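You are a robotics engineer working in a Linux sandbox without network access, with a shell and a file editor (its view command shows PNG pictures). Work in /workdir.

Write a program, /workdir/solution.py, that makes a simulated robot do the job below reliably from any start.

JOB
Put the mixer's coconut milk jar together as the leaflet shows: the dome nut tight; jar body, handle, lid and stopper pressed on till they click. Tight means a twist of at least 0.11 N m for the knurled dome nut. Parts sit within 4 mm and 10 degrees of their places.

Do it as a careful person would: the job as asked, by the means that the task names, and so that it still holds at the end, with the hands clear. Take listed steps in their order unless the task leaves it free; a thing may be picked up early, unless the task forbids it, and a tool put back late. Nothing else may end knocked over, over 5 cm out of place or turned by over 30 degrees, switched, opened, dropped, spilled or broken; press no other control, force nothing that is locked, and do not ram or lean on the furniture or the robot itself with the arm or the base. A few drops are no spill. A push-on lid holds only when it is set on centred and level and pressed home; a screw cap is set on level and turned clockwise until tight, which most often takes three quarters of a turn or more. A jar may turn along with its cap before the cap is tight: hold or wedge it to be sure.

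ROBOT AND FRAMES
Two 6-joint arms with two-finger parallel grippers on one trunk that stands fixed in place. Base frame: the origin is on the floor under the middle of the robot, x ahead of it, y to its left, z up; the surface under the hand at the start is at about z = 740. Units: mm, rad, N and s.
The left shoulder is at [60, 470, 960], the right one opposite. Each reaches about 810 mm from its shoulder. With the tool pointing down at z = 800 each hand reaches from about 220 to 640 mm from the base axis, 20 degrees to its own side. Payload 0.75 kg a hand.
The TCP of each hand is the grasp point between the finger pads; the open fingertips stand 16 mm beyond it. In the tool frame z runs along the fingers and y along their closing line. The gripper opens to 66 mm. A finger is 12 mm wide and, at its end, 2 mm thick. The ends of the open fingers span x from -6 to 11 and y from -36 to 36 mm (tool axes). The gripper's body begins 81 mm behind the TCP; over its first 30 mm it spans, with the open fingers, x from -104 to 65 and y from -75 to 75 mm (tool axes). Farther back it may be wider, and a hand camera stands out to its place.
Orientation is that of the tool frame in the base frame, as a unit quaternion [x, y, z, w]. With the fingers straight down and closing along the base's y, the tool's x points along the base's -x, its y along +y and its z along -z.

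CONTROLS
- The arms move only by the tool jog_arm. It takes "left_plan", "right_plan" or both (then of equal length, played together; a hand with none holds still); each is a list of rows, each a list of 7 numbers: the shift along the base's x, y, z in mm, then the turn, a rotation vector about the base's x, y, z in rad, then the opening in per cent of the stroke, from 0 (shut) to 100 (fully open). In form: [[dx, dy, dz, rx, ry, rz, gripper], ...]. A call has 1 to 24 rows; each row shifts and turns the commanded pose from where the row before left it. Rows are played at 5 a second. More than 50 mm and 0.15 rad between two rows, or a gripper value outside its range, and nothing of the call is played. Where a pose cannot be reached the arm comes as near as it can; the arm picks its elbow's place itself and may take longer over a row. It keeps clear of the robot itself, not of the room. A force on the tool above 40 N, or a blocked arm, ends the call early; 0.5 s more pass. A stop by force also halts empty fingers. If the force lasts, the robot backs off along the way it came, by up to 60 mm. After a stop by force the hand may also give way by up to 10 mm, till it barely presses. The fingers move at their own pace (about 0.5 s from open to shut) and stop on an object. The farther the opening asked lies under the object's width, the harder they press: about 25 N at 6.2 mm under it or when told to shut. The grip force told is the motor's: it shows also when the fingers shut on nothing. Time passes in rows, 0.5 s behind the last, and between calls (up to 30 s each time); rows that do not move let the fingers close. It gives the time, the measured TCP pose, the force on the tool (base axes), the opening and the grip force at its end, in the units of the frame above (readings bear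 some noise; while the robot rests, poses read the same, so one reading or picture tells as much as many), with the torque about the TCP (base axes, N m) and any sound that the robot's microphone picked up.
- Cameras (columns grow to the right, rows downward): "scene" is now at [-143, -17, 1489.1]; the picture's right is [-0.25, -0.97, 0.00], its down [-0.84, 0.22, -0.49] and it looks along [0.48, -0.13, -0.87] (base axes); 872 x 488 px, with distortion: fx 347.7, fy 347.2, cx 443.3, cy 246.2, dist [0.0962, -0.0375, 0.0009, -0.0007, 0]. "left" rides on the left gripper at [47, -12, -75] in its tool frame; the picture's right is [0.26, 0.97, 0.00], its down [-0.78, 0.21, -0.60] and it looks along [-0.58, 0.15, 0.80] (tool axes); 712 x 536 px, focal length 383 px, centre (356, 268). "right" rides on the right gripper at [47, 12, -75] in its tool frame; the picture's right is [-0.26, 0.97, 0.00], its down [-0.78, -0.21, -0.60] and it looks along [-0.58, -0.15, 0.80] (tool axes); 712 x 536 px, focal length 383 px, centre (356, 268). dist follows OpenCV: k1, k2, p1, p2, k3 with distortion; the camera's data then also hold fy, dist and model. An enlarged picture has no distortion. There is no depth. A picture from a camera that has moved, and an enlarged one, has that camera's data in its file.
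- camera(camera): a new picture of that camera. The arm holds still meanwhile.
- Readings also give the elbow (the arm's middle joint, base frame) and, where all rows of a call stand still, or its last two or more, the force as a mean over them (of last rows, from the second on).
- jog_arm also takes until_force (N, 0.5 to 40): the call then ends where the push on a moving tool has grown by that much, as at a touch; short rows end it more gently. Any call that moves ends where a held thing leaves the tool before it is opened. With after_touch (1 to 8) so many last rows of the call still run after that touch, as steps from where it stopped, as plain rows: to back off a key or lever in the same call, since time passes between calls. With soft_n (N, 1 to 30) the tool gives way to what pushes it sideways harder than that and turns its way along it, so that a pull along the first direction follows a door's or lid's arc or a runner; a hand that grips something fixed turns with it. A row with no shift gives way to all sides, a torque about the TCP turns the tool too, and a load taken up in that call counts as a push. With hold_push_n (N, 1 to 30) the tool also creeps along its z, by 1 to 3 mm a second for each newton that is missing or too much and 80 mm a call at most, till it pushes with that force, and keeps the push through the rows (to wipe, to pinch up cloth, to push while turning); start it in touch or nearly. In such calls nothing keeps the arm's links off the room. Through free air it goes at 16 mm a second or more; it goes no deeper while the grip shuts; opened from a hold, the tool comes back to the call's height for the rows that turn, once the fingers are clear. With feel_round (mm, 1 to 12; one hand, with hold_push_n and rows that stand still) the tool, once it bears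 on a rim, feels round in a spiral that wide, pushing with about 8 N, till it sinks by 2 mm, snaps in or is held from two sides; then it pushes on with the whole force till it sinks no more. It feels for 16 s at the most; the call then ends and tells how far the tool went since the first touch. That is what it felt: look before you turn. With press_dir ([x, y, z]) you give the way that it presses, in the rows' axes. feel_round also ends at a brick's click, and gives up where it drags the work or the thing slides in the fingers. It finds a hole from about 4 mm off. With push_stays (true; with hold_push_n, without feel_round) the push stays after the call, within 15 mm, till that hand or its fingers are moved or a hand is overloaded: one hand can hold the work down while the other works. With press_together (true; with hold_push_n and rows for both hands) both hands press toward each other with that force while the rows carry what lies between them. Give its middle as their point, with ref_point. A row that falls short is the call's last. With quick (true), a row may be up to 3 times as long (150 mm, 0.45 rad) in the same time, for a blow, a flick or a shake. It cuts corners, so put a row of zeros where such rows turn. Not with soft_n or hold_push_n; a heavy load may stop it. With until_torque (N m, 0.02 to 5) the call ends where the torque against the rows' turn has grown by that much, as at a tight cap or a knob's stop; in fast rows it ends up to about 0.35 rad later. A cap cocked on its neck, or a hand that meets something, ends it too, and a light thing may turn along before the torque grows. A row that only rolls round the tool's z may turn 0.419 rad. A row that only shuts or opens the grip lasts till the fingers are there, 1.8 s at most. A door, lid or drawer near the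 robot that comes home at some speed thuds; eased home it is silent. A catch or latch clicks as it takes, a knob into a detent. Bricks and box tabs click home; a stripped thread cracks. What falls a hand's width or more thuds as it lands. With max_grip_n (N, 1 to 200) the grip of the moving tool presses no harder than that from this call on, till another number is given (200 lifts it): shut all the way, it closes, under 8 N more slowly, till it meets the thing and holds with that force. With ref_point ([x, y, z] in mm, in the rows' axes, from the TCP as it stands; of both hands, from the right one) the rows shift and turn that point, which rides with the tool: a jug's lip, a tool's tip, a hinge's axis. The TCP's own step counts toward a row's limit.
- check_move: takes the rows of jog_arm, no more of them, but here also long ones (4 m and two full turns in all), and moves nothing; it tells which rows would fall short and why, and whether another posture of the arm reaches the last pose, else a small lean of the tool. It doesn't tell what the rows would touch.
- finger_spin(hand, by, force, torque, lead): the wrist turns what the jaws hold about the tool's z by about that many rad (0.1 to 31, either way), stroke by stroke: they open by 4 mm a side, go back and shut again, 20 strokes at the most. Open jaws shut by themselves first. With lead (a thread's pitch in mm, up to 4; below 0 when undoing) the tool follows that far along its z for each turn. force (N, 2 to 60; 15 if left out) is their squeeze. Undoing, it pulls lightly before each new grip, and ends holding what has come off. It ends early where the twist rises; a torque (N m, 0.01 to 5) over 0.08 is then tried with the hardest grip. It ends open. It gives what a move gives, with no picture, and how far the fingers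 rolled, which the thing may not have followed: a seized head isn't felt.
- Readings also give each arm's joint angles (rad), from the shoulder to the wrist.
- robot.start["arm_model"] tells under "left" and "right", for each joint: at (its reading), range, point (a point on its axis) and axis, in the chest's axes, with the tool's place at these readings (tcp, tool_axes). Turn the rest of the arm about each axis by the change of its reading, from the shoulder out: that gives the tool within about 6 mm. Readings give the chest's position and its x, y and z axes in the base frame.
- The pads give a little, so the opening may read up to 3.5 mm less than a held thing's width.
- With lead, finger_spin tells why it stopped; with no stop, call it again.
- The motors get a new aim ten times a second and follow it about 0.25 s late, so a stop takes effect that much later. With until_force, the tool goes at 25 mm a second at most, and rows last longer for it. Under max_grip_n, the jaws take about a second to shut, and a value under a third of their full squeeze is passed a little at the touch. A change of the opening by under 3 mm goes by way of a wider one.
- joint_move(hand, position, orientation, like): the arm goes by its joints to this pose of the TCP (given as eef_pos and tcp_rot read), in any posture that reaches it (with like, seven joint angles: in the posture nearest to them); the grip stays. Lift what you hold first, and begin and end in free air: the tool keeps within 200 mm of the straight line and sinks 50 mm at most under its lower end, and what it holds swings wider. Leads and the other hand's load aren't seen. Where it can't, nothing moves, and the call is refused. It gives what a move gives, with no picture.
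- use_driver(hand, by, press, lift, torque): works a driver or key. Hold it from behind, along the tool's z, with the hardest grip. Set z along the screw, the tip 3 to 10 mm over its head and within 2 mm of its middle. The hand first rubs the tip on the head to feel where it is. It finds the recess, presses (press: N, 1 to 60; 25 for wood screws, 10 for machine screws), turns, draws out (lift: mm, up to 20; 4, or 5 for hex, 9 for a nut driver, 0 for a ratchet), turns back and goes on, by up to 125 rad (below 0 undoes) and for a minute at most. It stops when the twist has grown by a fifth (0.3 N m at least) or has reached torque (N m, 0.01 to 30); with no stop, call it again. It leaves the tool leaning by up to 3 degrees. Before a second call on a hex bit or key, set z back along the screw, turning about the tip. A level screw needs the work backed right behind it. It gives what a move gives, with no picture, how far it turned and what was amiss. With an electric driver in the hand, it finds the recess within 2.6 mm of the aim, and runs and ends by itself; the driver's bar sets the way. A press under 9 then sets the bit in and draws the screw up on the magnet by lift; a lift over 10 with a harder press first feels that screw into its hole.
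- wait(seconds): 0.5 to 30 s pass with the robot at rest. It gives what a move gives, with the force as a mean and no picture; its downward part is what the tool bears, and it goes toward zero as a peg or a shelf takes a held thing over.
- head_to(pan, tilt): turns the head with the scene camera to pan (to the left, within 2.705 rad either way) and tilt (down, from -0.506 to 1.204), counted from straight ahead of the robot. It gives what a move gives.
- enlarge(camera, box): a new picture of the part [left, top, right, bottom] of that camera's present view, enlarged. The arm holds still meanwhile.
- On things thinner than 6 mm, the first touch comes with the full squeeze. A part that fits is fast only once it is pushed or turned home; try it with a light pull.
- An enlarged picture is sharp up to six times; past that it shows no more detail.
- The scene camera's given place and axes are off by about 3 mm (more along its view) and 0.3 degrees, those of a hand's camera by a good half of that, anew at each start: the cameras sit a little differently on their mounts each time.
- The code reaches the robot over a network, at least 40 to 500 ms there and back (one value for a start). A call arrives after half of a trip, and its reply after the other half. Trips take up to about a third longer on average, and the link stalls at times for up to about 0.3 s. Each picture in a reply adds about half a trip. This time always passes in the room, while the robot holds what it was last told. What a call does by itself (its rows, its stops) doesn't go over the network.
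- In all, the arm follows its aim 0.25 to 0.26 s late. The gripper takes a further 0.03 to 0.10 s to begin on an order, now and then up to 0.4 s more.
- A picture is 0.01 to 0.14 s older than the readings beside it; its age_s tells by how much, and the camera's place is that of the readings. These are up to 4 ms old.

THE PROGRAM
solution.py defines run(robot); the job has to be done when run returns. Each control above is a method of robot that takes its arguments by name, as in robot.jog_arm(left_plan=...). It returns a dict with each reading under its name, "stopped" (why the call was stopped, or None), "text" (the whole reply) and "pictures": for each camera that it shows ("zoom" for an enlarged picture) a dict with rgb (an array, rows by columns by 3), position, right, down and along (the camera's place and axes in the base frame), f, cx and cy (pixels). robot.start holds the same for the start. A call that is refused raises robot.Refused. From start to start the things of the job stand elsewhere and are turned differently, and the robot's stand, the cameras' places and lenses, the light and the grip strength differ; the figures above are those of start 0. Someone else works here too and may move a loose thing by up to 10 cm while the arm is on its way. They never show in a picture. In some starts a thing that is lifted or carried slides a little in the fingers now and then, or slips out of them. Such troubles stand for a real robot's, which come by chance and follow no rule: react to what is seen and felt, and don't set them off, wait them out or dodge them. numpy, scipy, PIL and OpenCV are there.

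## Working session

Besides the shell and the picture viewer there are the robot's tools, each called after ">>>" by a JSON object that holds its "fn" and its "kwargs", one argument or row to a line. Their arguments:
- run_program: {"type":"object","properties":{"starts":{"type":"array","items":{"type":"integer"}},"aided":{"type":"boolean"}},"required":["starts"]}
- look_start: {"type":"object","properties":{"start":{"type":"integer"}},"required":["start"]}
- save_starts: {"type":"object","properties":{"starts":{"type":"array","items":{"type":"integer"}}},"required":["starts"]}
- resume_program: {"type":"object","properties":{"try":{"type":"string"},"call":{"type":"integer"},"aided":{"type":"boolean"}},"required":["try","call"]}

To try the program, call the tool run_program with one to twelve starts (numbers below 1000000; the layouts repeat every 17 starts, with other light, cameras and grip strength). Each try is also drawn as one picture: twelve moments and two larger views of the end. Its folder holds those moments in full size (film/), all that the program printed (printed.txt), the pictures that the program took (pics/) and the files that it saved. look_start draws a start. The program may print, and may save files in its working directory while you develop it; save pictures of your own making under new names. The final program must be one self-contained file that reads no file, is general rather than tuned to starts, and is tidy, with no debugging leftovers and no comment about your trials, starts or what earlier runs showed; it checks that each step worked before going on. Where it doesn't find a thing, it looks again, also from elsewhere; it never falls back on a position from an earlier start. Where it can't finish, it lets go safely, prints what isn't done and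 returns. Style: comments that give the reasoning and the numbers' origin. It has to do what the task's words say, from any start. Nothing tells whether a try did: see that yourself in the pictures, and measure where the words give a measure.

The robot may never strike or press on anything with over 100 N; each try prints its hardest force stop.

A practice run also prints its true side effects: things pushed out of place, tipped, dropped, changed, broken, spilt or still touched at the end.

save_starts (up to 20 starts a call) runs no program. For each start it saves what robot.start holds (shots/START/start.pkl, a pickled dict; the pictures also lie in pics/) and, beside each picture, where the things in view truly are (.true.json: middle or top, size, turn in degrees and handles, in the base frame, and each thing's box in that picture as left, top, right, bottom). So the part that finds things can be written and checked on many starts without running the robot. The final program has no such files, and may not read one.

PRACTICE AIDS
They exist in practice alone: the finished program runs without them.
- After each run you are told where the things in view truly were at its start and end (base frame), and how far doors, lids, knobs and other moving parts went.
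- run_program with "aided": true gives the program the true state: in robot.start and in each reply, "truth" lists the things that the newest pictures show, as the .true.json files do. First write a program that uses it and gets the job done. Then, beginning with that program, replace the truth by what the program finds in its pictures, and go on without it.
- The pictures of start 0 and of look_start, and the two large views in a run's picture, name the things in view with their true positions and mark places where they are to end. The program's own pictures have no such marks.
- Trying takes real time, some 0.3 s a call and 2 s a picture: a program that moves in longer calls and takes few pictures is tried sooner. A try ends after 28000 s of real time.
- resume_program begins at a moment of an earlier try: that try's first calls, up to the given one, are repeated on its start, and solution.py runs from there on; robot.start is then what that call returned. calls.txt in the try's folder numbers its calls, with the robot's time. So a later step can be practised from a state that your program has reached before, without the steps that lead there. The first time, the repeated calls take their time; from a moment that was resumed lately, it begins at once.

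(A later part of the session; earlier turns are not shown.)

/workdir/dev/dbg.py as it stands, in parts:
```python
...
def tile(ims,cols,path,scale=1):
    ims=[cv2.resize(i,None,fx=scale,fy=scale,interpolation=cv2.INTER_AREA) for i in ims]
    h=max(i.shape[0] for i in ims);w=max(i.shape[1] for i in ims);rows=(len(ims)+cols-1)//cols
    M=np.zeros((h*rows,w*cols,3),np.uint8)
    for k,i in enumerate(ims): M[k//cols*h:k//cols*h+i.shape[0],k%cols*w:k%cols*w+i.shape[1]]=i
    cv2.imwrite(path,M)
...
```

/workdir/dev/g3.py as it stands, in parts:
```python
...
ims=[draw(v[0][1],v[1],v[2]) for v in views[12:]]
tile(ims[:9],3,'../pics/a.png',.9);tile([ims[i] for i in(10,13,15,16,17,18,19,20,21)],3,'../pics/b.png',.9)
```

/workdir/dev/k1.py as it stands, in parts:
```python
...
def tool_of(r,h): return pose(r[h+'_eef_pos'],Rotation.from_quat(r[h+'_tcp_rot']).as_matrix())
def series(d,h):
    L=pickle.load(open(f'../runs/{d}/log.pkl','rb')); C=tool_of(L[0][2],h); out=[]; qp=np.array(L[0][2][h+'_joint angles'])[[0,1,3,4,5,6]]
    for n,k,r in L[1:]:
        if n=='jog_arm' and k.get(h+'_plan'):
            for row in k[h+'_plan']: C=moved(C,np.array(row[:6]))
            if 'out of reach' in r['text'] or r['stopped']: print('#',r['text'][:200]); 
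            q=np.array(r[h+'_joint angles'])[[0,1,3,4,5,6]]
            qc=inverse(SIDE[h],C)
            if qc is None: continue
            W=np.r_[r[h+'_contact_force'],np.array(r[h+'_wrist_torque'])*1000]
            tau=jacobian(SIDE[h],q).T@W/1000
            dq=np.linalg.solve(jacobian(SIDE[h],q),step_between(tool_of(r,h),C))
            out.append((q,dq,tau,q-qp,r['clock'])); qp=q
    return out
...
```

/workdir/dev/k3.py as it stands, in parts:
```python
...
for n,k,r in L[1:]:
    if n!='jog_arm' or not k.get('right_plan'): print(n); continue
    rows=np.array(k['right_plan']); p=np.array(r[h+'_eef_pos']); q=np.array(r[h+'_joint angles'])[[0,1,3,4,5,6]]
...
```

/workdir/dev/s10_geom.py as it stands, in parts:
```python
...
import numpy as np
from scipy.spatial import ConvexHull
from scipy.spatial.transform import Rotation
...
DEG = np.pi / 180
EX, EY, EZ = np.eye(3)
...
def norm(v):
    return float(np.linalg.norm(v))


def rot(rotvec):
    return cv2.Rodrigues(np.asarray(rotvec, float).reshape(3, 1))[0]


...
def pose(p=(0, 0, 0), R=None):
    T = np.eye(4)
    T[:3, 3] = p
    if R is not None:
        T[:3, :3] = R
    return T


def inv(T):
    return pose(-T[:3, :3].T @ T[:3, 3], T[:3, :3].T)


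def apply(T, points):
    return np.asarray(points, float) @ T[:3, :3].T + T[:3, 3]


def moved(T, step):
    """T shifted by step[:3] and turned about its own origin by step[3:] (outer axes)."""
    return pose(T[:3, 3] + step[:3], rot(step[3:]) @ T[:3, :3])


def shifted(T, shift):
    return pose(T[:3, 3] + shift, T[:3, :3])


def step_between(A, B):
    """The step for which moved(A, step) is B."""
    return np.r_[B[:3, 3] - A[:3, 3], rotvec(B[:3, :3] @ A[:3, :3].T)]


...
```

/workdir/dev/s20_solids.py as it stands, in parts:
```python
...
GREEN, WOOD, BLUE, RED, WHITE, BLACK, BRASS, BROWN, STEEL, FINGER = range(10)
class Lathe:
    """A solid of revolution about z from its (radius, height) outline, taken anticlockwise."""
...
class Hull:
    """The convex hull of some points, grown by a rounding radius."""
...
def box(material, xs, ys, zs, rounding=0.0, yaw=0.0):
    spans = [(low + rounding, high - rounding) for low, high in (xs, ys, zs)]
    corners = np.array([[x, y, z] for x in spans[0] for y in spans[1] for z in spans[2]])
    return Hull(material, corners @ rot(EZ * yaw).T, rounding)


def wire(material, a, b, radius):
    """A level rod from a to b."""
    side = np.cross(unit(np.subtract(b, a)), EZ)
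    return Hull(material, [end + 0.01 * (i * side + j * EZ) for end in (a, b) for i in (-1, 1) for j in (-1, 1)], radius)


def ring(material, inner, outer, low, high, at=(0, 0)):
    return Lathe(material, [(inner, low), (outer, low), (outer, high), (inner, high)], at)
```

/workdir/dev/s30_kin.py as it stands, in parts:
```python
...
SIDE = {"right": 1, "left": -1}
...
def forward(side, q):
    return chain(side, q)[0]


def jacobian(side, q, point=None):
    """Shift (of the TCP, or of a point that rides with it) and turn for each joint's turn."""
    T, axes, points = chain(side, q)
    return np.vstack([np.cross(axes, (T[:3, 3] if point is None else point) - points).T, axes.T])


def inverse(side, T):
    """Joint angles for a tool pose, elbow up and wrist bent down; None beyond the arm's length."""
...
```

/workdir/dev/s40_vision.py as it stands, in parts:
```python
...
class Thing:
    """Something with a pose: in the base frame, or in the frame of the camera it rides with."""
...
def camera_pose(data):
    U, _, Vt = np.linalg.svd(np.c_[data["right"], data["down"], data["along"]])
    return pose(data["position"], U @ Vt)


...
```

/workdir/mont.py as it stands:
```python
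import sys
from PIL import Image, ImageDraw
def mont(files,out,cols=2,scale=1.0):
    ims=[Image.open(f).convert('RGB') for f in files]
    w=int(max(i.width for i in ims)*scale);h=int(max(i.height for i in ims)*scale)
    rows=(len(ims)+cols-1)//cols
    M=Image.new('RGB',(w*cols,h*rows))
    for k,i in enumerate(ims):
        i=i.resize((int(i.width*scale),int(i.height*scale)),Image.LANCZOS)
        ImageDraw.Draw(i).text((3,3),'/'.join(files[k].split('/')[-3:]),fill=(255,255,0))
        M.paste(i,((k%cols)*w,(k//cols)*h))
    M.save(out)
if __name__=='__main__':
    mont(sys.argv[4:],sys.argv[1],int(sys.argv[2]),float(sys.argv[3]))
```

```bash
cd /workdir/dev; cat > s25_parts.py <<'E'
# ---------------------------------------------------------------------------
# The parts, each in its own frame: z up as it sits in the jar, origin in the
# middle of its underside. All sizes were measured in the cameras' pictures.
# ---------------------------------------------------------------------------
def beater(arms):
    """A hub with a square hole, and wire loops that point at the hole's sides."""
    hub = ring(STEEL, 3.8, 9.25, 0, 8)
    hub.crease[[0, 3]] = False
    loop = [(8.2, -3.1)] + [(24.1 + 4.2 * np.cos(a), 4.2 * np.sin(a)) for a in np.linspace(-90, 90, 5) * DEG] + [(8.2, 3.1)]
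    wires = []
    for k in range(arms):
        corners = np.c_[loop, np.full(len(loop), 4.0)] @ rot(EZ * 2 * np.pi * k / arms).T
        wires += [wire(STEEL, a, b, 1.5) for a, b in zip(corners, corners[1:])]
    return [hub] + wires


def peg(at, radius):
    return Lathe(BROWN, [(0, 12), (8.3, 12), (8.3, 19), (radius, 19), (radius, 27), (0, 27)], at)


PEGS = {"bush": (-75, -100), "spacer": (-75, -35), "four-armed beater": (55, -100), "two-armed beater": (55, -20)}
BOARD_TOP, PEG_SHOULDER = 12.0, 19.0
SHAPES = {
    "foot": [Lathe(BLUE, [(0, 0), (51.8, 0), (54.7, 30), (54.7, 46), (48.7, 46), (47.2, 44.5), (47.2, 30), (0, 30)]),
             ring(STEEL, 0, 37, 30, 30.8), ring(STEEL, 0, 10.6, 30.8, 33.5),
             box(STEEL, (-3.4, 3.4), (-3.4, 3.4), (33.5, 66.3)),
             Lathe(STEEL, [(0, 66.3), (2.9, 66.3), (2.9, 77), (1.9, 78), (0, 78)])]
    + [box(BLUE, (48, 66), (-7.7, 7.7), (12.6, 29.3), 2, k * np.pi / 2) for k in range(4)],
    "bush": [ring(BLACK, 5.3, 12.3, 0, 9)],
    "four-armed beater": beater(4),
    "spacer": [ring(BRASS, 5.4, 9.35, 0, 8)],
    "two-armed beater": beater(2),
    "nut": [Lathe(STEEL, [(0, 0), (12.2, 0), (12.2, 13), (11, 17), (0, 20)])],
    "gasket": [ring(RED, 39.2, 46.2, 0, 8)],
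    "sleeve": [ring(WHITE, 34, 37.2, 88.4, 98), ring(STEEL, 35.5, 36.5, 8, 88.4), ring(STEEL, 34, 37.2, 0, 8)],
    "body": [Lathe(STEEL, [(43.4, 0), (44.6, 0), (58.4, 105), (57.2, 105)]),
             box(BLUE, (56, 65), (-10.7, 10.7), (66.1, 85.7), 0.5), box(BLUE, (75.8, 79.3), (-10.7, 10.7), (66.1, 85.7), 0.5),
             box(BLUE, (60, 79.3), (-10.7, -7.3), (66.1, 85.7), 0.5), box(BLUE, (60, 79.3), (7.3, 10.7), (66.1, 85.7), 0.5)],
    "handle": [box(BLUE, (35.5, 51.2), (-10.9, 10.9), (3.8, 86), 3.5), box(WHITE, (33.5, 52), (-10.7, 10.7), (0, 5.8), 2),
               box(BLUE, (-0.4, 50.2), (-10.3, 10.3), (71.6, 86), 3.5), box(BLUE, (1.3, 10.9), (-7, 7), (55, 73.6), 0.8)],
    "lid": [Lathe(WHITE, [(13.3, 0), (55, 0), (55, 8.7), (61, 8.7), (61, 11.8), (18.8, 12.8), (13.3, 12.8)]),
            ring(BLUE, 13.3, 18.8, 12.8, 30)],
    "stopper": [Lathe(WHITE, [(0, 0), (11, 0), (13, 2.5), (13, 10.4), (19, 10.4), (19, 14), (17, 16.2), (9.8, 16.2),
                              (9.8, 30.5), (8.3, 32), (0, 32)])],
    "small board": [box(WOOD, (-120, 120), (-150, 150), (0, BOARD_TOP), 2.7)]
    + [peg(at, 2.8 if "beater" in name else 4) for name, at in PEGS.items()],
    "large board": [box(WOOD, (-135, 135), (-150, 150), (0, BOARD_TOP), 2.7),
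                    box(BROWN, (44.6, 70.6), (-97.9, -72.9), (BOARD_TOP, 96), 0.5)],
}


def finger(side):
    """One finger in the tool frame, shut: a wedge-shaped blade and the boss it hangs from."""
    blade = [(x, y, 16.7) for x in (8.6, -1.7) for y in (0, 0.5)]
    blade += [(-28.6, 7.3, -60), (22, 4.7, -45), (-20, 28, -60), (20.5, 28.7, -45)]
    boss = [(19.3 + 11.7 * np.cos(a), y, -55 + 11.7 * np.sin(a)) for a in np.arange(0, 121, 30) * DEG for y in (7, 25)]
    boss += [(x, y, -75) for x in (31, -5) for y in (9, 25)]
    return [Hull(FINGER, np.array(corners) * [1, side, 1]) for corners in (blade, boss)]


FINGERS = {side: finger(side) for side in (1, -1)}


E
cat > s50_arm.py <<'E'
# ---------------------------------------------------------------------------
# An arm: where its hand truly is, and how to get it somewhere despite friction.
# ---------------------------------------------------------------------------
STROKE = 66.0
# A joint follows its command only after this much lead (rad), measured by reversing each.
LOST_MOTION = np.array([4.0, 9.0, 8.5, 2.5, 2.0, 5.5]) / 1000
# The hand camera's nominal place and axes in the tool frame, from the robot's description.
MOUNTS = {name: pose((47.2, 12.5 * s, -75), Rotation.from_matrix(
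    [[-0.2563 * s, -0.7758, -0.5765], [0.9666, -0.206 * s, -0.1526 * s], [0, -0.5964, 0.8027]]).as_matrix())
    for name, s in SIDE.items()}


def spread(mm, degrees):
    """A pose covariance from standard deviations; either may be one number or three."""
    return np.diag(np.r_[np.ones(3) * mm, np.ones(3) * degrees * DEG] ** 2)


def lever(offset):
    """Turns a step of one point of a body into the step of the point at offset from it."""
    A = np.eye(6)
    A[:3, 3:] = np.cross(np.eye(3), offset).T
    return A


class Arm:
    # The reading's error has a lasting part, as if each joint were misread, and
    # a passing part that belongs to one posture. Pictures tell about both.
    LASTING = np.diag(np.array([0.015, 0.015, 0.015, 0.045, 0.045, 0.045]) ** 2)
    PASSING = spread(2.0, 0.6)

    def __init__(self, link, name):
        self.link, self.name, self.side = link, name, SIDE[name]
        self.camera, self.mount = Thing(name + " camera", []), MOUNTS[name]
        self.fingers = [Thing("finger", FINGERS[side], rides_with=self.camera) for side in (1, -1)]
        self.error = np.zeros(12)
        self.error_spread = block_diag(self.LASTING, self.PASSING)
        self.lead = np.zeros(6)
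        self.opening, self.held, self.q = STROKE, None, None

    def take_readings(self, reply):
        q = np.array(reply[self.name + "_joint angles"])[[0, 1, 3, 4, 5, 6]]
        # The position is told more finely than the joint angles are.
        q[:3] += np.linalg.lstsq(jacobian(self.side, q)[:3, :3],
                                 reply[self.name + "_eef_pos"] - forward(self.side, q)[:3, 3], rcond=0.02)[0]
        if self.q is not None:
            kept = np.exp(-np.abs(q - self.q).sum() / 3)
            fade = np.diag(np.r_[np.ones(6), np.full(6, kept)])
            self.error = fade @ self.error
            self.error_spread = fade @ self.error_spread @ fade + block_diag(np.zeros((6, 6)), (1 - kept ** 2) * self.PASSING)
        self.q, self.width = q, reply[self.name + "_grip_width"]
        self.force, self.torque = np.array(reply[self.name + "_contact_force"]), np.array(reply[self.name + "_wrist_torque"])
        self.update()

    def update(self):
        self.tool = moved(forward(self.side, self.q + self.error[:6]), self.error[6:])
        self.camera.pose = self.tool @ self.mount
        for side, finger_ in zip((1, -1), self.fingers):
            finger_.pose = inv(self.mount) @ pose(EY * side * self.width / 2)

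    def camera_prior(self):
        H = self._sensitivity()
        return self.camera.pose, H @ self.error_spread @ H.T + spread(0.2, 0.1)

    def _sensitivity(self):
        return lever(self.tool[:3, :3] @ self.mount[:3, 3]) @ np.c_[jacobian(self.side, self.q), np.eye(6)]

    def learn(self, prior, covariance):
        """Take over the camera pose that a fit from this prior has left, as a Kalman filter would."""
        gain = self.error_spread @ self._sensitivity().T @ np.linalg.inv(prior[1])
        seen = self.camera.pose
        self.error = self.error + gain @ step_between(prior[0], seen)
        self.error_spread = self.error_spread - gain @ (prior[1] - covariance) @ gain.T
        self.error[6:] = step_between(forward(self.side, self.q + self.error[:6]), seen @ inv(self.mount))
        self.update()

    def joints_for(self, tool):
        q = inverse(self.side, moved(tool, -self.error[6:]))
        return None if q is None else q - self.error[:6]

    def jog(self, rows, **options):
        plan = [[float(v) for v in row] + [100 * self.opening / STROKE] for row in rows]
        return self.link.call("jog_arm", **{self.name + "_plan": plan}, **options)

    def follow(self, path, **options):
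        """Go through these joint angles. A joint that turns back first gets its lost motion made up."""
        q, lead, rows, states = self.q, self.lead, [], []
        for goal in path:
            ahead = lead + np.clip(np.sign(goal - q) * LOST_MOTION - lead, *np.outer((-8, 8), np.abs(goal - q)))
            step = step_between(forward(self.side, q + lead), forward(self.side, goal + ahead))
            count = int(max(norm(step[:3]) / 49, norm(step[3:]) / 0.148)) + 1
            rows += [step / count] * count
            states += [(goal, ahead)] * count
            q, lead = goal, ahead
        for first in range(0, len(rows), 24):
            before, (goal, ahead) = self.q, states[:first + 24][-1]
            reply = self.jog(rows[first:first + 24], **options)
            turned = self.q - before
            if np.abs(turned).max() < 0.03 and not reply["stopped"]:
                ahead = np.where(np.abs(turned) > 0.0015, np.sign(turned) * LOST_MOTION, goal + ahead - self.q)
            self.lead = np.clip(ahead, -LOST_MOTION, LOST_MOTION)
            if reply["stopped"]:
                break
        return reply

    def line(self, goal, pace=40.0, **options):
        """Go straight to a pose, by at most pace mm a row."""
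        step = step_between(self.tool, goal)
        count = int(max(norm(step[:3]) / pace, norm(step[3:]) / 0.12)) + 1
        return self.follow([self.joints_for(moved(self.tool, step * (k + 1) / count)) for k in range(count)], **options)


E
sed -i 's/^from scipy.spatial import ConvexHull/from scipy.linalg import block_diag\nfrom scipy.spatial import ConvexHull/' s10_geom.py
cat > harness.py <<'E'

# ======================= development harness =======================
import pickle, time, os, traceback
np.set_printoptions(precision=2,suppress=True,linewidth=200)
class Log:
    def __init__(s,robot):
        s.r=robot; s.start=robot.start; s.Refused=robot.Refused; s.log=[('start',{},s.strip(robot.start))]
    def strip(s,d):
        d=dict(d); d['pictures']={c:{k:v for k,v in p.items() if k!='rgb'} for c,p in d.get('pictures',{}).items()}; return d
    def __getattr__(s,n):
        def f(**k):
            r=getattr(s.r,n)(**k); s.log.append((n,k,s.strip(r)))
            return r
        return f
    def save(s): pickle.dump(s.log,open('log.pkl','wb'))
def ori(yaw=0,lean=0,side=0):
    return rot(EZ*yaw*DEG)@rot(-EY*lean*DEG)@rot(EX*side*DEG)@np.diag([-1.,1,-1])
def run(robot):
    rb=Log(robot)
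    try: main(rb)
    finally: rb.save()
E
cat > e4.py <<'E'
class Link:
    def __init__(s,robot):
        s.robot=robot; s.arms={n:Arm(s,n) for n in SIDE}
        for a in s.arms.values(): a.take_readings(robot.start)
    def call(s,n,**k):
        r=getattr(s.robot,n)(**k)
        if 'left_eef_pos' in r:
            for a in s.arms.values(): a.take_readings(r)
        return r
def main(rb):
    L=Link(rb); R=L.arms['right']; A=L.arms['left']
    A.line(pose([260,430,1050],ori(0)))
    L.call('head_to',pan=0,tilt=0.85)
    f=open('out.txt','w')
    for yaw,lean in [(0,0),(90,0),(-90,0),(0,60),(90,60)]:
        R.line(pose([330,-200,1000],ori(yaw+35,lean)))
        p=rb.camera(camera='scene')['pictures']['scene'] if (yaw,lean)==(0,0) else p
        X=apply(inv(camera_pose(p)),apply(R.tool,[0,0,-90])); u,v=p['f']*X[:2]/X[2]+[p['cx'],p['cy']]
        rb.enlarge(camera='scene',box=[int(u-150),max(0,int(v-84)),int(u+150),max(0,int(v-84))+168])
    rng=np.random.default_rng(0)
    for arm,P,yaw in((R,[360,-40,900],55),(R,[400,-330,880],0)):
        arm.line(pose(P,ori(yaw)))
        for i in range(9):
            G=pose(P+rng.normal(size=3)*3,ori(yaw)); E=[]
            for k in range(5):
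                arm.line(G); e=step_between(G,arm.tool); E.append(e)
            print(' | '.join('%5.1f%5.1f%5.1f r%.1f'%(*e[:3],norm(e[3:])/DEG) for e in E),file=f)
            if i%2==0:
                s=''
                for dz in (3,3,8,-14):
                    G=shifted(arm.tool,-EZ*dz); arm.line(G,pace=3 if dz>0 else 40); e=step_between(G,arm.tool); s+='%5.1f%5.1f%5.1f r%.1f |'%(*e[:3],norm(e[3:])/DEG)
                print('   down',s,file=f)
    f.close()
E
cat s10_geom.py s20_solids.py s25_parts.py s30_kin.py s40_vision.py s50_arm.py harness.py e4.py > ../solution.py; cd ..; python3 -c "exec(open('solution.py').read())"; cat runs/007_start0/pics/000_right.json; head -5 runs/007_start0/calls.txt
```

```text
{"position": [278.6, -120.9, 1123.5], "right": [0.2502, 0.9681, -0.0189], "down": [0.7863, -0.1918, 0.5873], "along": [0.5649, -0.1617, -0.8092], "f": 382.6, "cx": 356.0, "cy": 268.0, "age_s": 0.021}1 3.1 s jog_arm
2 5.0 s jog_arm
3 6.6 s jog_arm
4 6.8 s camera
5 8.5 s jog_arm
```

>>> {"fn": "run_program", "kwargs": {
  "starts": [0]
}}

```text
start 0: the program ran to its end; ended at 149 s after 147 calls; force stops 0; side effects: none; picture: runs/008_start0/film.png
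truly, at the start (base frame, mm): jar foot middle [456.0, -72.0, 779.0], turned -103.0 degrees; black seal bush middle [328.0, -251.0, 763.0], turned -86.0 degrees; four-armed beater middle [338.0, -380.0, 763.0], turned -86.0 degrees; brass spacer middle [393.0, -246.0, 763.0], turned -86.0 degrees; two-armed beater middle [417.0, -375.0, 763.0], turned -86.0 degrees; red gasket middle [503.0, -367.0, 756.0], turned -108.0 degrees; filter sleeve middle [534.0, 298.0, 801.0], turned 103.0 degrees; knurled dome nut middle [282.0, -247.0, 762.0], turned -24.0 degrees; jar body middle [520.0, 153.0, 804.0], turned -97.0 degrees; jar handle middle [355.0, -30.0, 755.0], turned -164.0 degrees; milk jar lid middle [392.0, 292.0, 767.0], turned -97.0 degrees; white stopper middle [474.0, -250.0, 768.0], turned -171.0 degrees; beater parts board middle [433.0, -318.0, 753.0], turned -86.0 degrees; jar parts board middle [458.0, 217.0, 788.0], turned -97.0 degrees
truly, at the end (base frame, mm): jar foot middle [456.0, -72.0, 779.0], turned -103.0 degrees; black seal bush middle [328.0, -251.0, 763.0], turned -86.0 degrees; four-armed beater middle [338.0, -380.0, 763.0], turned -86.0 degrees; brass spacer middle [393.0, -246.0, 763.0], turned -86.0 degrees; two-armed beater middle [417.0, -375.0, 763.0], turned -86.0 degrees; red gasket middle [503.0, -367.0, 756.0], turned -108.0 degrees; filter sleeve middle [534.0, 298.0, 801.0], turned 103.0 degrees; knurled dome nut middle [282.0, -247.0, 762.0], turned -24.0 degrees; jar body middle [520.0, 153.0, 804.0], turned -97.0 degrees; jar handle middle [355.0, -30.0, 755.0], turned -164.0 degrees; milk jar lid middle [392.0, 292.0, 767.0], turned -97.0 degrees; white stopper middle [474.0, -250.0, 768.0], turned -171.0 degrees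; beater parts board middle [433.0, -318.0, 753.0], turned -86.0 degrees; jar parts board middle [458.0, 217.0, 788.0], turned -97.0 degrees
```

```bash
cd /workdir; cat runs/008_start0/out.txt; python3 mont.py pics/m0.png 3 0.7 runs/008_start0/pics/*zoom.png
```

```text
  1.3 -0.4 -5.0 r0.8 |   0.6 -1.1  0.7 r0.4 |  -0.6 -0.2  1.2 r0.3 |   0.6  0.2  3.4 r0.3 |  -0.6  0.7 -0.4 r0.3
   down  -0.3 -0.3  0.4 r0.1 | -0.5 -0.9 -0.6 r0.1 |  0.7  1.0  0.9 r0.1 | -0.9 -0.2 -6.2 r0.9 |
  0.1  0.2  1.9 r0.3 |  -0.1 -1.1  1.5 r0.4 |   1.8  2.1  2.4 r0.8 |  -1.9 -0.4 -3.0 r0.4 |  -0.5 -0.8 -1.7 r0.4
 -0.5 -0.8  2.5 r0.5 |   1.7  0.4  0.7 r0.3 |  -1.0 -0.6 -2.7 r0.6 |  -0.4 -1.6 -3.2 r0.7 |   1.5  3.1  2.3 r1.1
   down  -0.5  0.6  1.7 r0.4 |  0.1  0.3  1.9 r0.2 |  0.0  0.4  1.5 r0.2 | -0.2  0.2 -4.5 r0.7 |
  2.2 -0.3 -0.1 r0.5 |  -1.7 -0.5 -0.3 r0.2 |  -0.3 -0.4  0.7 r0.4 |   1.8  0.6  1.9 r0.6 |  -0.9 -1.7  1.5 r0.6
 -0.4  0.3 -1.0 r0.2 |  -1.2  0.9  0.2 r0.2 |   0.4  0.1  1.1 r0.1 |   0.9 -1.0 -2.4 r0.3 |   0.2  0.4  0.3 r0.2
   down  -0.7 -0.2 -1.1 r0.2 |  0.1  0.1  1.1 r0.2 |  0.5  0.9  2.2 r0.1 | -0.6 -0.3 -4.8 r0.8 |
  0.8  0.8  1.1 r0.3 |  -0.7  0.0 -1.4 r0.4 |  -0.7  0.5  1.4 r0.3 |  -0.8 -0.8 -1.7 r0.3 |   0.4 -0.9  0.3 r0.4
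  0.9 -0.4  5.7 r0.7 |  -0.0  0.9 -0.3 r0.5 |   0.3 -1.0 -4.3 r0.3 |  -0.3  0.3 -1.3 r0.4 |  -0.1  0.9  1.1 r0.2
   down  -0.1 -0.9 -0.8 r0.3 | -0.5 -1.5 -5.5 r0.9 |  0.7  1.0  1.1 r0.2 | -0.1 -0.4 -4.9 r0.6 |
  1.2  0.2  0.0 r0.4 |   0.2 -0.6  0.4 r0.1 |  -0.1  0.3  0.9 r0.1 |   0.0  0.6  1.0 r0.3 |  -1.5 -0.2  0.7 r0.4
  0.3 -0.3  1.8 r0.3 |  -0.2  1.5  0.7 r0.4 |  -0.5 -1.4 -2.3 r0.7 |  -1.2 -1.6 -5.1 r0.7 |  -0.8 -0.1 -0.7 r0.2
   down   0.4  0.5  3.3 r0.3 | -0.3 -0.5 -0.3 r0.0 |  0.4  0.2  0.9 r0.1 |  0.2  0.5 -4.4 r0.5 |
 -1.0  1.9  0.4 r0.3 |  -0.6 -1.4 -1.2 r0.3 |   3.4  2.0  1.6 r0.8 |   0.3 -1.1  0.2 r0.6 |  -1.1  0.7  0.0 r0.6
   down  -0.1  0.4  0.1 r0.2 | -0.1  0.2  0.0 r0.1 |  0.6  0.4 -0.2 r0.0 | -0.6 -0.0 -1.5 r0.3 |
  0.3  1.8  1.1 r0.7 |   1.2 -2.0  0.4 r0.4 |  -1.2 -0.9  0.2 r0.6 |  -0.3  0.9 -0.1 r0.6 |  -0.1  2.0 -0.0 r0.5
 -0.7 -0.6 -0.3 r0.3 |   0.9  0.1  0.0 r0.2 |   0.3 -0.9 -0.6 r0.3 |  -0.9 -0.0 -0.9 r0.2 |   0.4  0.9  1.2 r0.5
   down   0.2  0.2 -0.9 r0.3 | -0.5 -0.5 -0.2 r0.1 |  0.5  0.2  0.1 r0.1 |  0.3  0.7 -0.5 r0.1 |
 -0.8  0.5  1.2 r0.6 |  -0.4  0.3  0.5 r0.2 |  -0.6 -0.8 -4.9 r0.9 |   1.6 -1.4 -0.2 r0.4 |  -0.6  0.4  0.1 r0.5
  0.0  0.1  0.6 r0.7 |   0.7 -0.6 -0.3 r0.4 |   0.0  1.1 -1.0 r0.2 |  -2.1 -0.9  0.3 r0.3 |   1.5  1.1 -0.0 r0.1
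   down  -0.2  0.8  0.7 r0.4 | -0.3 -0.3 -0.2 r0.0 | -0.1 -0.4  0.3 r0.1 |  0.0 -0.2 -1.1 r0.3 |
  1.9 -0.7  1.1 r0.7 |  -0.3  0.3  0.3 r0.3 |  -1.2  0.6 -0.9 r0.2 |   0.8 -0.4  1.2 r0.5 |  -0.1  0.1 -1.0 r0.3
 -1.2 -0.6  0.8 r0.5 |   0.6  0.0  0.1 r0.3 |   0.2  1.4 -0.1 r0.3 |   0.0  0.1 -0.9 r0.1 |   0.0 -0.2  0.1 r0.2
   down  -0.9 -1.3  0.5 r0.3 |  0.5  0.2 -0.1 r0.0 |  0.2 -0.2 -0.5 r0.0 | -0.3  0.3 -0.2 r0.1 |
 -0.0  0.3  0.7 r0.6 |   0.7 -1.0 -1.1 r0.5 |  -5.2 -0.1 -4.3 r0.9 |  -0.8 -0.9  0.7 r0.3 |   1.1  0.7  0.8 r0.6
 -0.8 -0.9 -0.7 r0.2 |  -0.1  0.1  1.1 r0.3 |  -0.1 -0.4 -3.9 r0.7 |   0.1  0.0 -1.0 r0.4 |  -1.2  0.1  0.4 r0.4
   down  -0.0 -0.5 -0.3 r0.2 |  0.3  0.3 -0.2 r0.1 | -0.2  0.2 -0.5 r0.1 |  0.7  0.7 -0.5 r0.0 |
```

View /workdir/pics/m0.png

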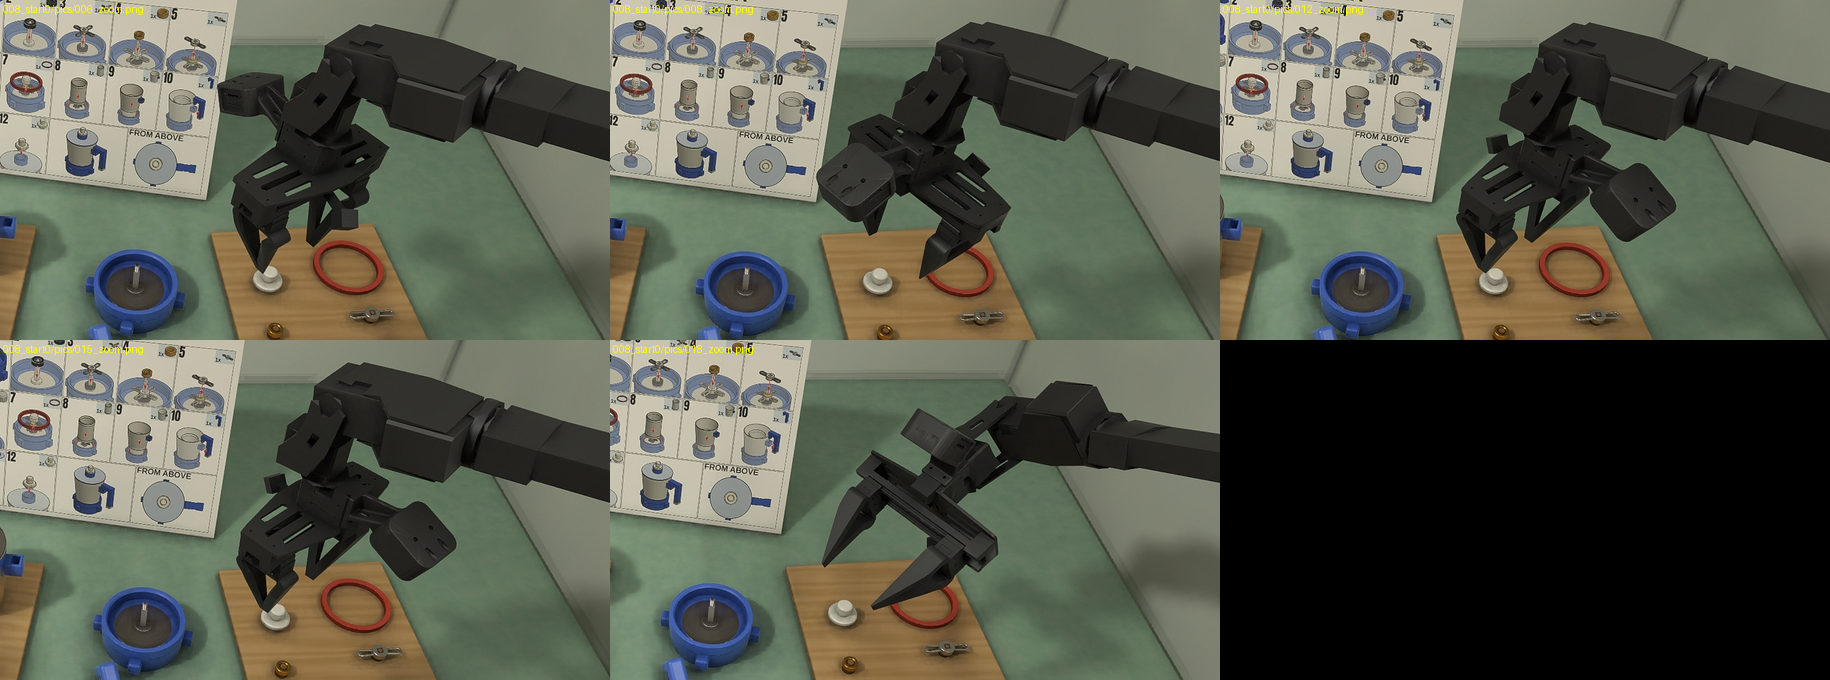

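```bash
cd /workdir/dev; cat > k4.py <<'E'
exec(open('k1.py').read().split("def series")[0])
import matplotlib; matplotlib.use('Agg'); import matplotlib.pyplot as plt
L=pickle.load(open('../runs/008_start0/log.pkl','rb')); h='right'
for i,(n,k,r) in enumerate(L[:20]):
    if n=='jog_arm': print(i,len(k.get('right_plan',[])),r['stopped'],r['text'][:160].replace('\n',' '),r['right_joint angles'])
T0=tool_of(L[0][2],h); C=pose(T0[:3,3]+[1,1,8],np.diag([-1.,1,-1])); Q=[];QC=[];TAU=[]
for n,k,r in L[1:]:
    if n=='jog_arm' and k.get(h+'_plan'):
        for row in k[h+'_plan']: C=moved(C,np.array(row[:6]))
        q=np.array(r[h+'_joint angles'])[[0,1,3,4,5,6]]; Q.append(q); QC.append(q+np.linalg.solve(jacobian(1,q),step_between(forward(1,q),C)))
Q=np.array(Q)*1000;QC=np.array(QC)*1000
fig,ax=plt.subplots(6,2,figsize=(16,11))
for c,sl in enumerate((slice(-130,-66),slice(-64,None))):
  for j in range(6):
    ax[j,c].plot(Q[sl,j]-Q[sl,j].mean(),'k.-'); ax[j,c].plot(QC[sl,j]-QC[sl,j].mean(),'r.-'); ax[j,c].grid()
plt.tight_layout(); plt.savefig('../pics/a.png',dpi=100)
E
python3 k4.py
```

```text
Traceback (most recent call last):
  File "/workdir/dev/k4.py", line 2, in <module>
    import matplotlib; matplotlib.use('Agg'); import matplotlib.pyplot as plt
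    ^^^^^^^^^^^^^^^^^
ModuleNotFoundError: No module named 'matplotlib'
```

```bash
cd /workdir/dev; cat >> dbg.py <<'E'
def plot(panels,cols,path,w=800,h=170):
    "panels: list of lists of 1-d series"
    ims=[]; col=[(0,0,0),(0,0,255),(255,0,0),(0,150,0)]
    for S in panels:
        im=np.full((h,w,3),255,np.uint8); lo=min(np.min(s) for s in S); hi=max(np.max(s) for s in S)+1e-9
        st=10**np.floor(np.log10((hi-lo)/1.5))
        for g in np.arange(np.ceil(lo/st)*st,hi,st):
            y=int(h-6-(g-lo)/(hi-lo)*(h-12)); cv2.line(im,(0,y),(w,y),(210,210,210)); cv2.putText(im,'%g'%g,(0,y),0,.3,(90,90,90))
        for s,c in zip(S,col):
            P=np.c_[np.linspace(25,w-5,len(s)),h-6-(np.array(s)-lo)/(hi-lo)*(h-12)].astype(np.int32)
            cv2.polylines(im,[P],False,c,1,cv2.LINE_AA)
            for p in P: cv2.circle(im,tuple(map(int,p)),2,c,-1)
        cv2.rectangle(im,(0,0),(w-1,h-1),(0,0,0)); ims.append(im)
    tile(ims,cols,path)
E
sed -i '/matplotlib/d; /^fig,ax/,$d' k4.py; cat >> k4.py <<'E'
exec(open('dbg.py').read())
plot([[Q[sl,j]-Q[sl,j].mean(),QC[sl,j]-QC[sl,j].mean()] for j in range(6) for sl in (slice(-130,-66),slice(-64,None))],2,'../pics/a.png')
E
python3 k4.py
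```

```text
1 0 None clock: 2.6 left_eef_pos: [258.1, 429.3, 1055.8] left_tcp_rot: [0.002, 1.0, -0.007, 0.0] left_contact_force: [4.6, -2.3, 2.0] left_wrist_torque: [0.07, -0.06, 0. [0.899, 0.248, 0.0, 1.29, 0.002, 1.63, 0.892]
3 6 None clock: 5.8 left_eef_pos: [256.9, 429.1, 1055.9] left_tcp_rot: [0.002, 1.0, -0.01, 0.001] left_contact_force: [4.9, -1.7, 2.4] left_wrist_torque: [0.09, 0.03, 0. [0.777, 0.096, 0.0, 1.658, 0.019, 1.396, 0.164]
6 14 None clock: 9.8 left_eef_pos: [256.6, 429.2, 1055.5] left_tcp_rot: [0.002, 1.0, -0.01, 0.0] left_contact_force: [3.2, -1.8, 2.5] left_wrist_torque: [0.05, 0.01, 0.09 [0.775, 0.094, 0.0, 1.648, 0.026, 1.417, -1.421]
8 24 None clock: 13.8 left_eef_pos: [256.3, 429.5, 1055.4] left_tcp_rot: [0.001, 1.0, -0.01, 0.0] left_contact_force: [3.2, -0.9, 0.4] left_wrist_torque: [0.01, 0.0, 0.07 [0.777, 0.124, 0.0, 1.621, 0.016, 1.445, -3.053]
9 3 None clock: 14.6 left_eef_pos: [256.3, 429.5, 1055.4] left_tcp_rot: [0.001, 1.0, -0.01, 0.0] left_contact_force: [2.1, -0.9, 1.4] left_wrist_torque: [0.01, -0.01, 0. [0.78, 0.124, 0.0, 1.621, 0.012, 1.443, -3.058]
11 24 None clock: 15.8 left_eef_pos: [256.3, 429.5, 1055.4] left_tcp_rot: [0.001, 1.0, -0.01, 0.0] left_contact_force: [2.5, -2.1, 1.0] left_wrist_torque: [0.05, 0.03, 0.0 [0.792, 0.126, 0.0, 1.621, -0.002, 1.445, -3.058]
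12 2 None clock: 16.6 left_eef_pos: [256.2, 429.5, 1055.3] left_tcp_rot: [0.001, 1.0, -0.01, 0.0] left_contact_force: [2.4, -1.4, 1.1] left_wrist_torque: [0.03, 0.0, 0.07 [0.801, 0.126, 0.0, 1.621, -0.012, 1.45, -3.058]
14 16 None clock: 20.8 left_eef_pos: [256.1, 429.6, 1055.2] left_tcp_rot: [0.001, 1.0, -0.01, 0.0] left_contact_force: [2.4, -0.9, 0.6] left_wrist_torque: [0.07, -0.01, 0. [0.351, 0.241, 0.0, 1.81, 0.963, 1.541, -2.098]
16 13 None clock: 24.3 left_eef_pos: [256.0, 429.7, 1055.2] left_tcp_rot: [0.001, 1.0, -0.01, 0.0] left_contact_force: [0.7, -0.6, 0.4] left_wrist_torque: [0.03, 0.0, 0.06 [0.967, 0.672, 0.0, 1.1, -0.017, 1.391, -0.012]
17 1 None clock: 25.2 left_eef_pos: [256.0, 429.7, 1055.2] left_tcp_rot: [0.001, 1.0, -0.01, 0.0] left_contact_force: [0.7, -0.6, 0.7] left_wrist_torque: [0.03, 0.03, 0.0 [0.958, 0.674, 0.0, 1.1, 0.002, 1.382, -0.002]
18 1 None clock: 26.1 left_eef_pos: [255.9, 429.7, 1055.2] left_tcp_rot: [0.001, 1.0, -0.01, 0.0] left_contact_force: [1.5, -1.5, 0.4] left_wrist_torque: [0.01, 0.01, 0.0 [0.958, 0.649, 0.0, 1.124, 0.0, 1.363, 0.003]
19 1 None clock: 26.9 left_eef_pos: [255.9, 429.8, 1055.2] left_tcp_rot: [0.001, 1.0, -0.01, 0.0] left_contact_force: [1.0, -2.5, 0.4] left_wrist_torque: [0.0, -0.03, 0.0 [0.962, 0.649, 0.0, 1.122, 0.0, 1.367, -0.002]
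```

View /workdir/pics/a.png

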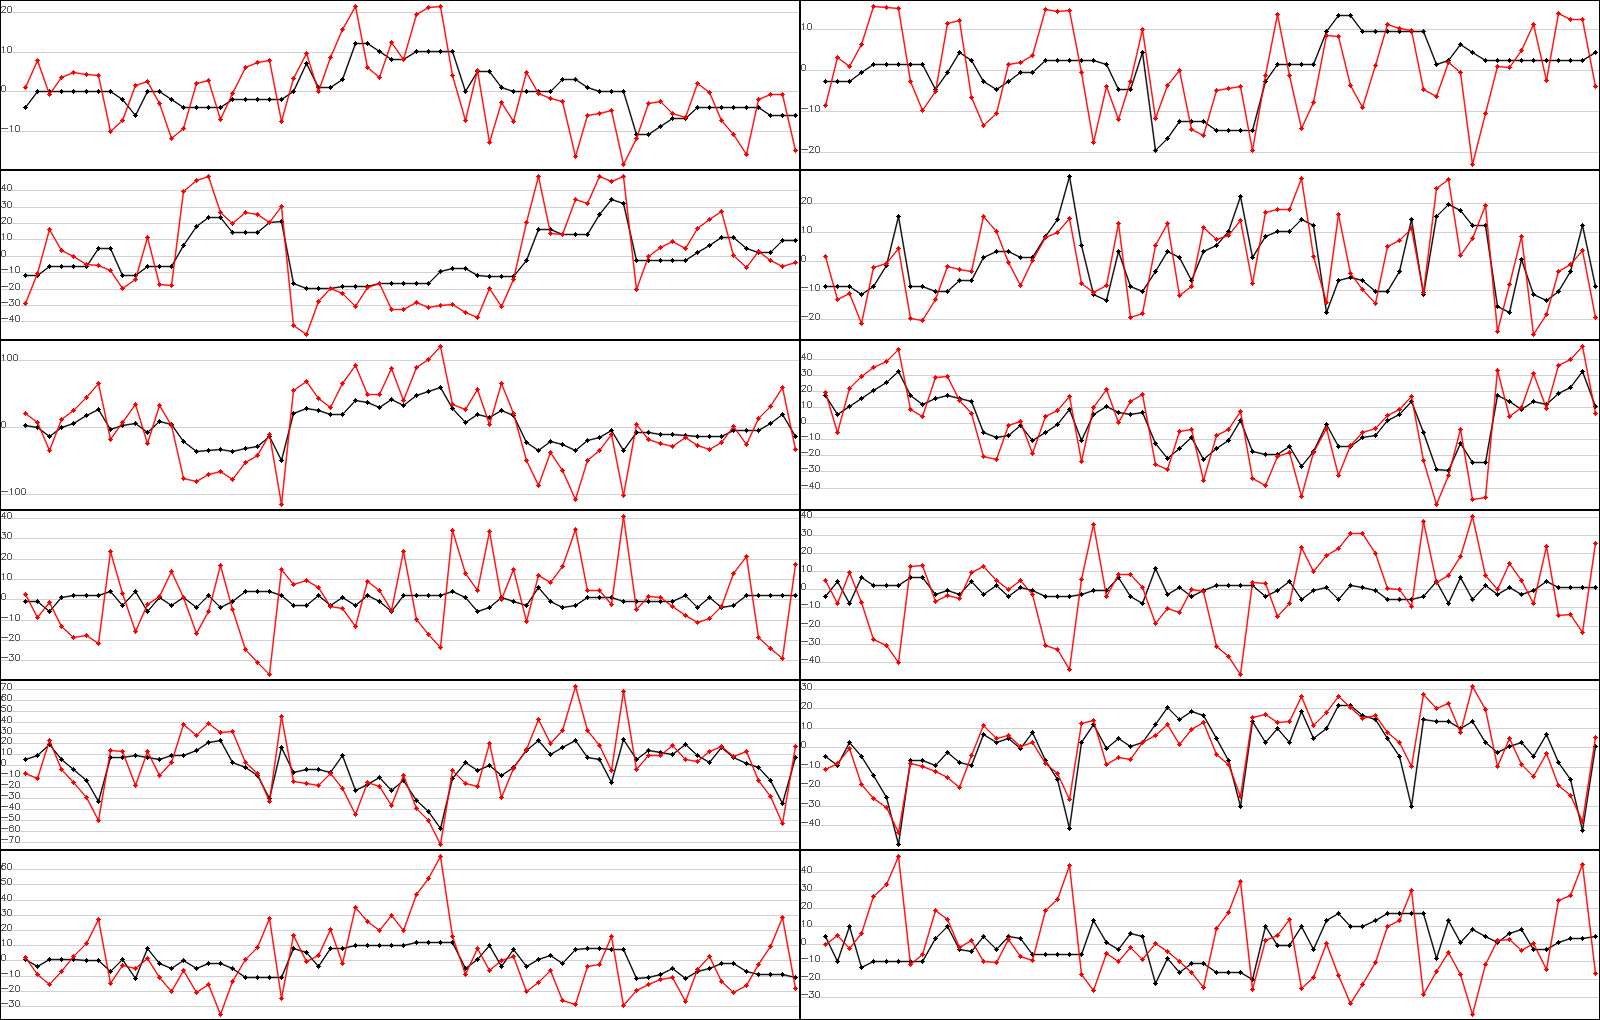

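```bash
cd /workdir/dev; cat > k4.py <<'E'
exec(open('k1.py').read().split("def series")[0]); exec(open('dbg.py').read())
import sys
L=pickle.load(open(f'../runs/{sys.argv[1]}/log.pkl','rb')); h='right'
Q=[];QC=[];qc=np.zeros(6);TAU=[]
for n,k,r in L[1:]:
    if n=='jog_arm' and k.get(h+'_plan'):
        q=np.array(r[h+'_joint angles'])[[0,1,3,4,5,6]]; Q.append(q)
        qc=qc+np.linalg.solve(jacobian(1,q),np.array(k[h+'_plan'])[:,:6].sum(0)); QC.append(qc)
Q=np.array(Q)*1000;QC=np.array(QC)*1000
plot([[Q[sl,j]-Q[sl,j].mean(),QC[sl,j]-QC[sl,j].mean()] for j in range(6) for sl in (slice(-130,-66),slice(-64,None))],2,'../pics/a.png')
E
python3 k4.py 008_start0
```

```text
(no output)
```

View /workdir/pics/a.png

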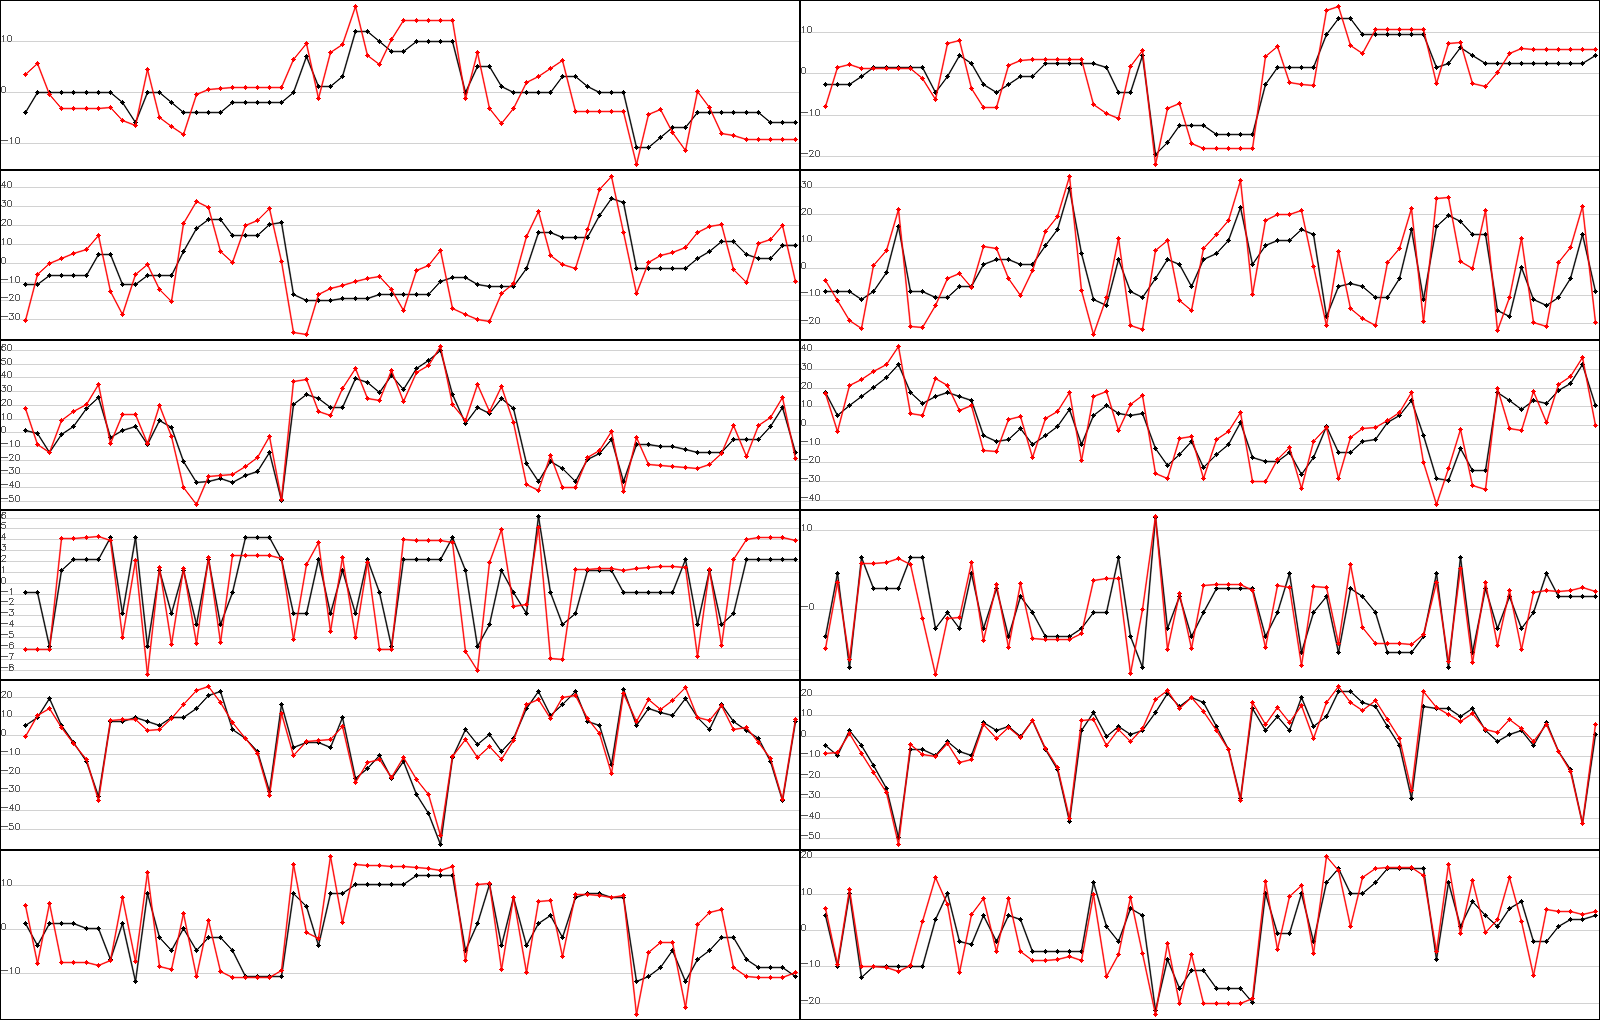

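```bash
cd /workdir/dev; cat > k5.py <<'E'
exec(open('k4.py').read().split("plot([")[0])
for sl in (slice(-130,-66),slice(-64,None)):
  q=Q[sl];c=QC[sl]
  for j in range(6):
    best=[]
    for d in np.arange(0,20,.5):
        x=q[0,j];P=[]
        off=np.mean(c[:,j]-q[:,j]); cc=c[:,j]-off
        P=np.clip(q[:-1,j],cc[1:]-d,cc[1:]+d); best.append((np.std(P-q[1:,j]),d))
    dq=np.diff(q[:,j]); dc=np.diff(c,axis=0); a,*_=np.linalg.lstsq(dc,dq,rcond=None)
    print(j,'play fit',min(best),'lin',a,np.std(dq-dc@a))
E
python3 k5.py 008_start0
```

```text
0 play fit (np.float64(1.2891767981073774), np.float64(4.5)) lin [ 0.35 -0.02 -0.01  0.14 -0.03  0.05] 2.24927381694632
1 play fit (np.float64(2.1056312000472497), np.float64(15.5)) lin [ 0.17  0.23 -0.19  0.14 -0.09  0.  ] 6.17389120960841
2 play fit (np.float64(4.7204797843383846), np.float64(8.5)) lin [ 0.1  -0.11  0.46  0.09 -0.32 -0.  ] 6.728397854247315
3 play fit (np.float64(1.7751496807717275), np.float64(2.0)) lin [-0.09  0.05  0.01  0.55  0.03 -0.02] 2.205254533664636
4 play fit (np.float64(3.8385337151003767), np.float64(1.0)) lin [-0.12 -0.    0.03 -0.14  1.02  0.05] 4.221234879365869
5 play fit (np.float64(2.582350253044935), np.float64(5.0)) lin [ 0.12 -0.04  0.04  0.07  0.    0.5 ] 3.6491836166292386
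0 play fit (np.float64(1.6400429359947737), np.float64(5.0)) lin [ 0.44 -0.03  0.02  0.06 -0.02 -0.  ] 2.8177955864727666
1 play fit (np.float64(2.3930286630781787), np.float64(9.5)) lin [-0.05  0.32 -0.11 -0.26 -0.31 -0.14] 5.1294046355509355
2 play fit (np.float64(2.8170031838618312), np.float64(8.5)) lin [ 0.06 -0.07  0.41  0.21 -0.13  0.11] 5.225387406339135
3 play fit (np.float64(2.1538422777151798), np.float64(1.5)) lin [-0.13 -0.04 -0.08  0.83 -0.06  0.06] 2.8928242659215284
4 play fit (np.float64(3.0043991845183786), np.float64(1.5)) lin [-0.12 -0.01 -0.01 -0.21  0.91 -0.08] 3.2646296258304295
5 play fit (np.float64(3.490056685885144), np.float64(5.0)) lin [ 0.36  0.12  0.14 -0.15  0.17  0.48] 4.860361513049805
```

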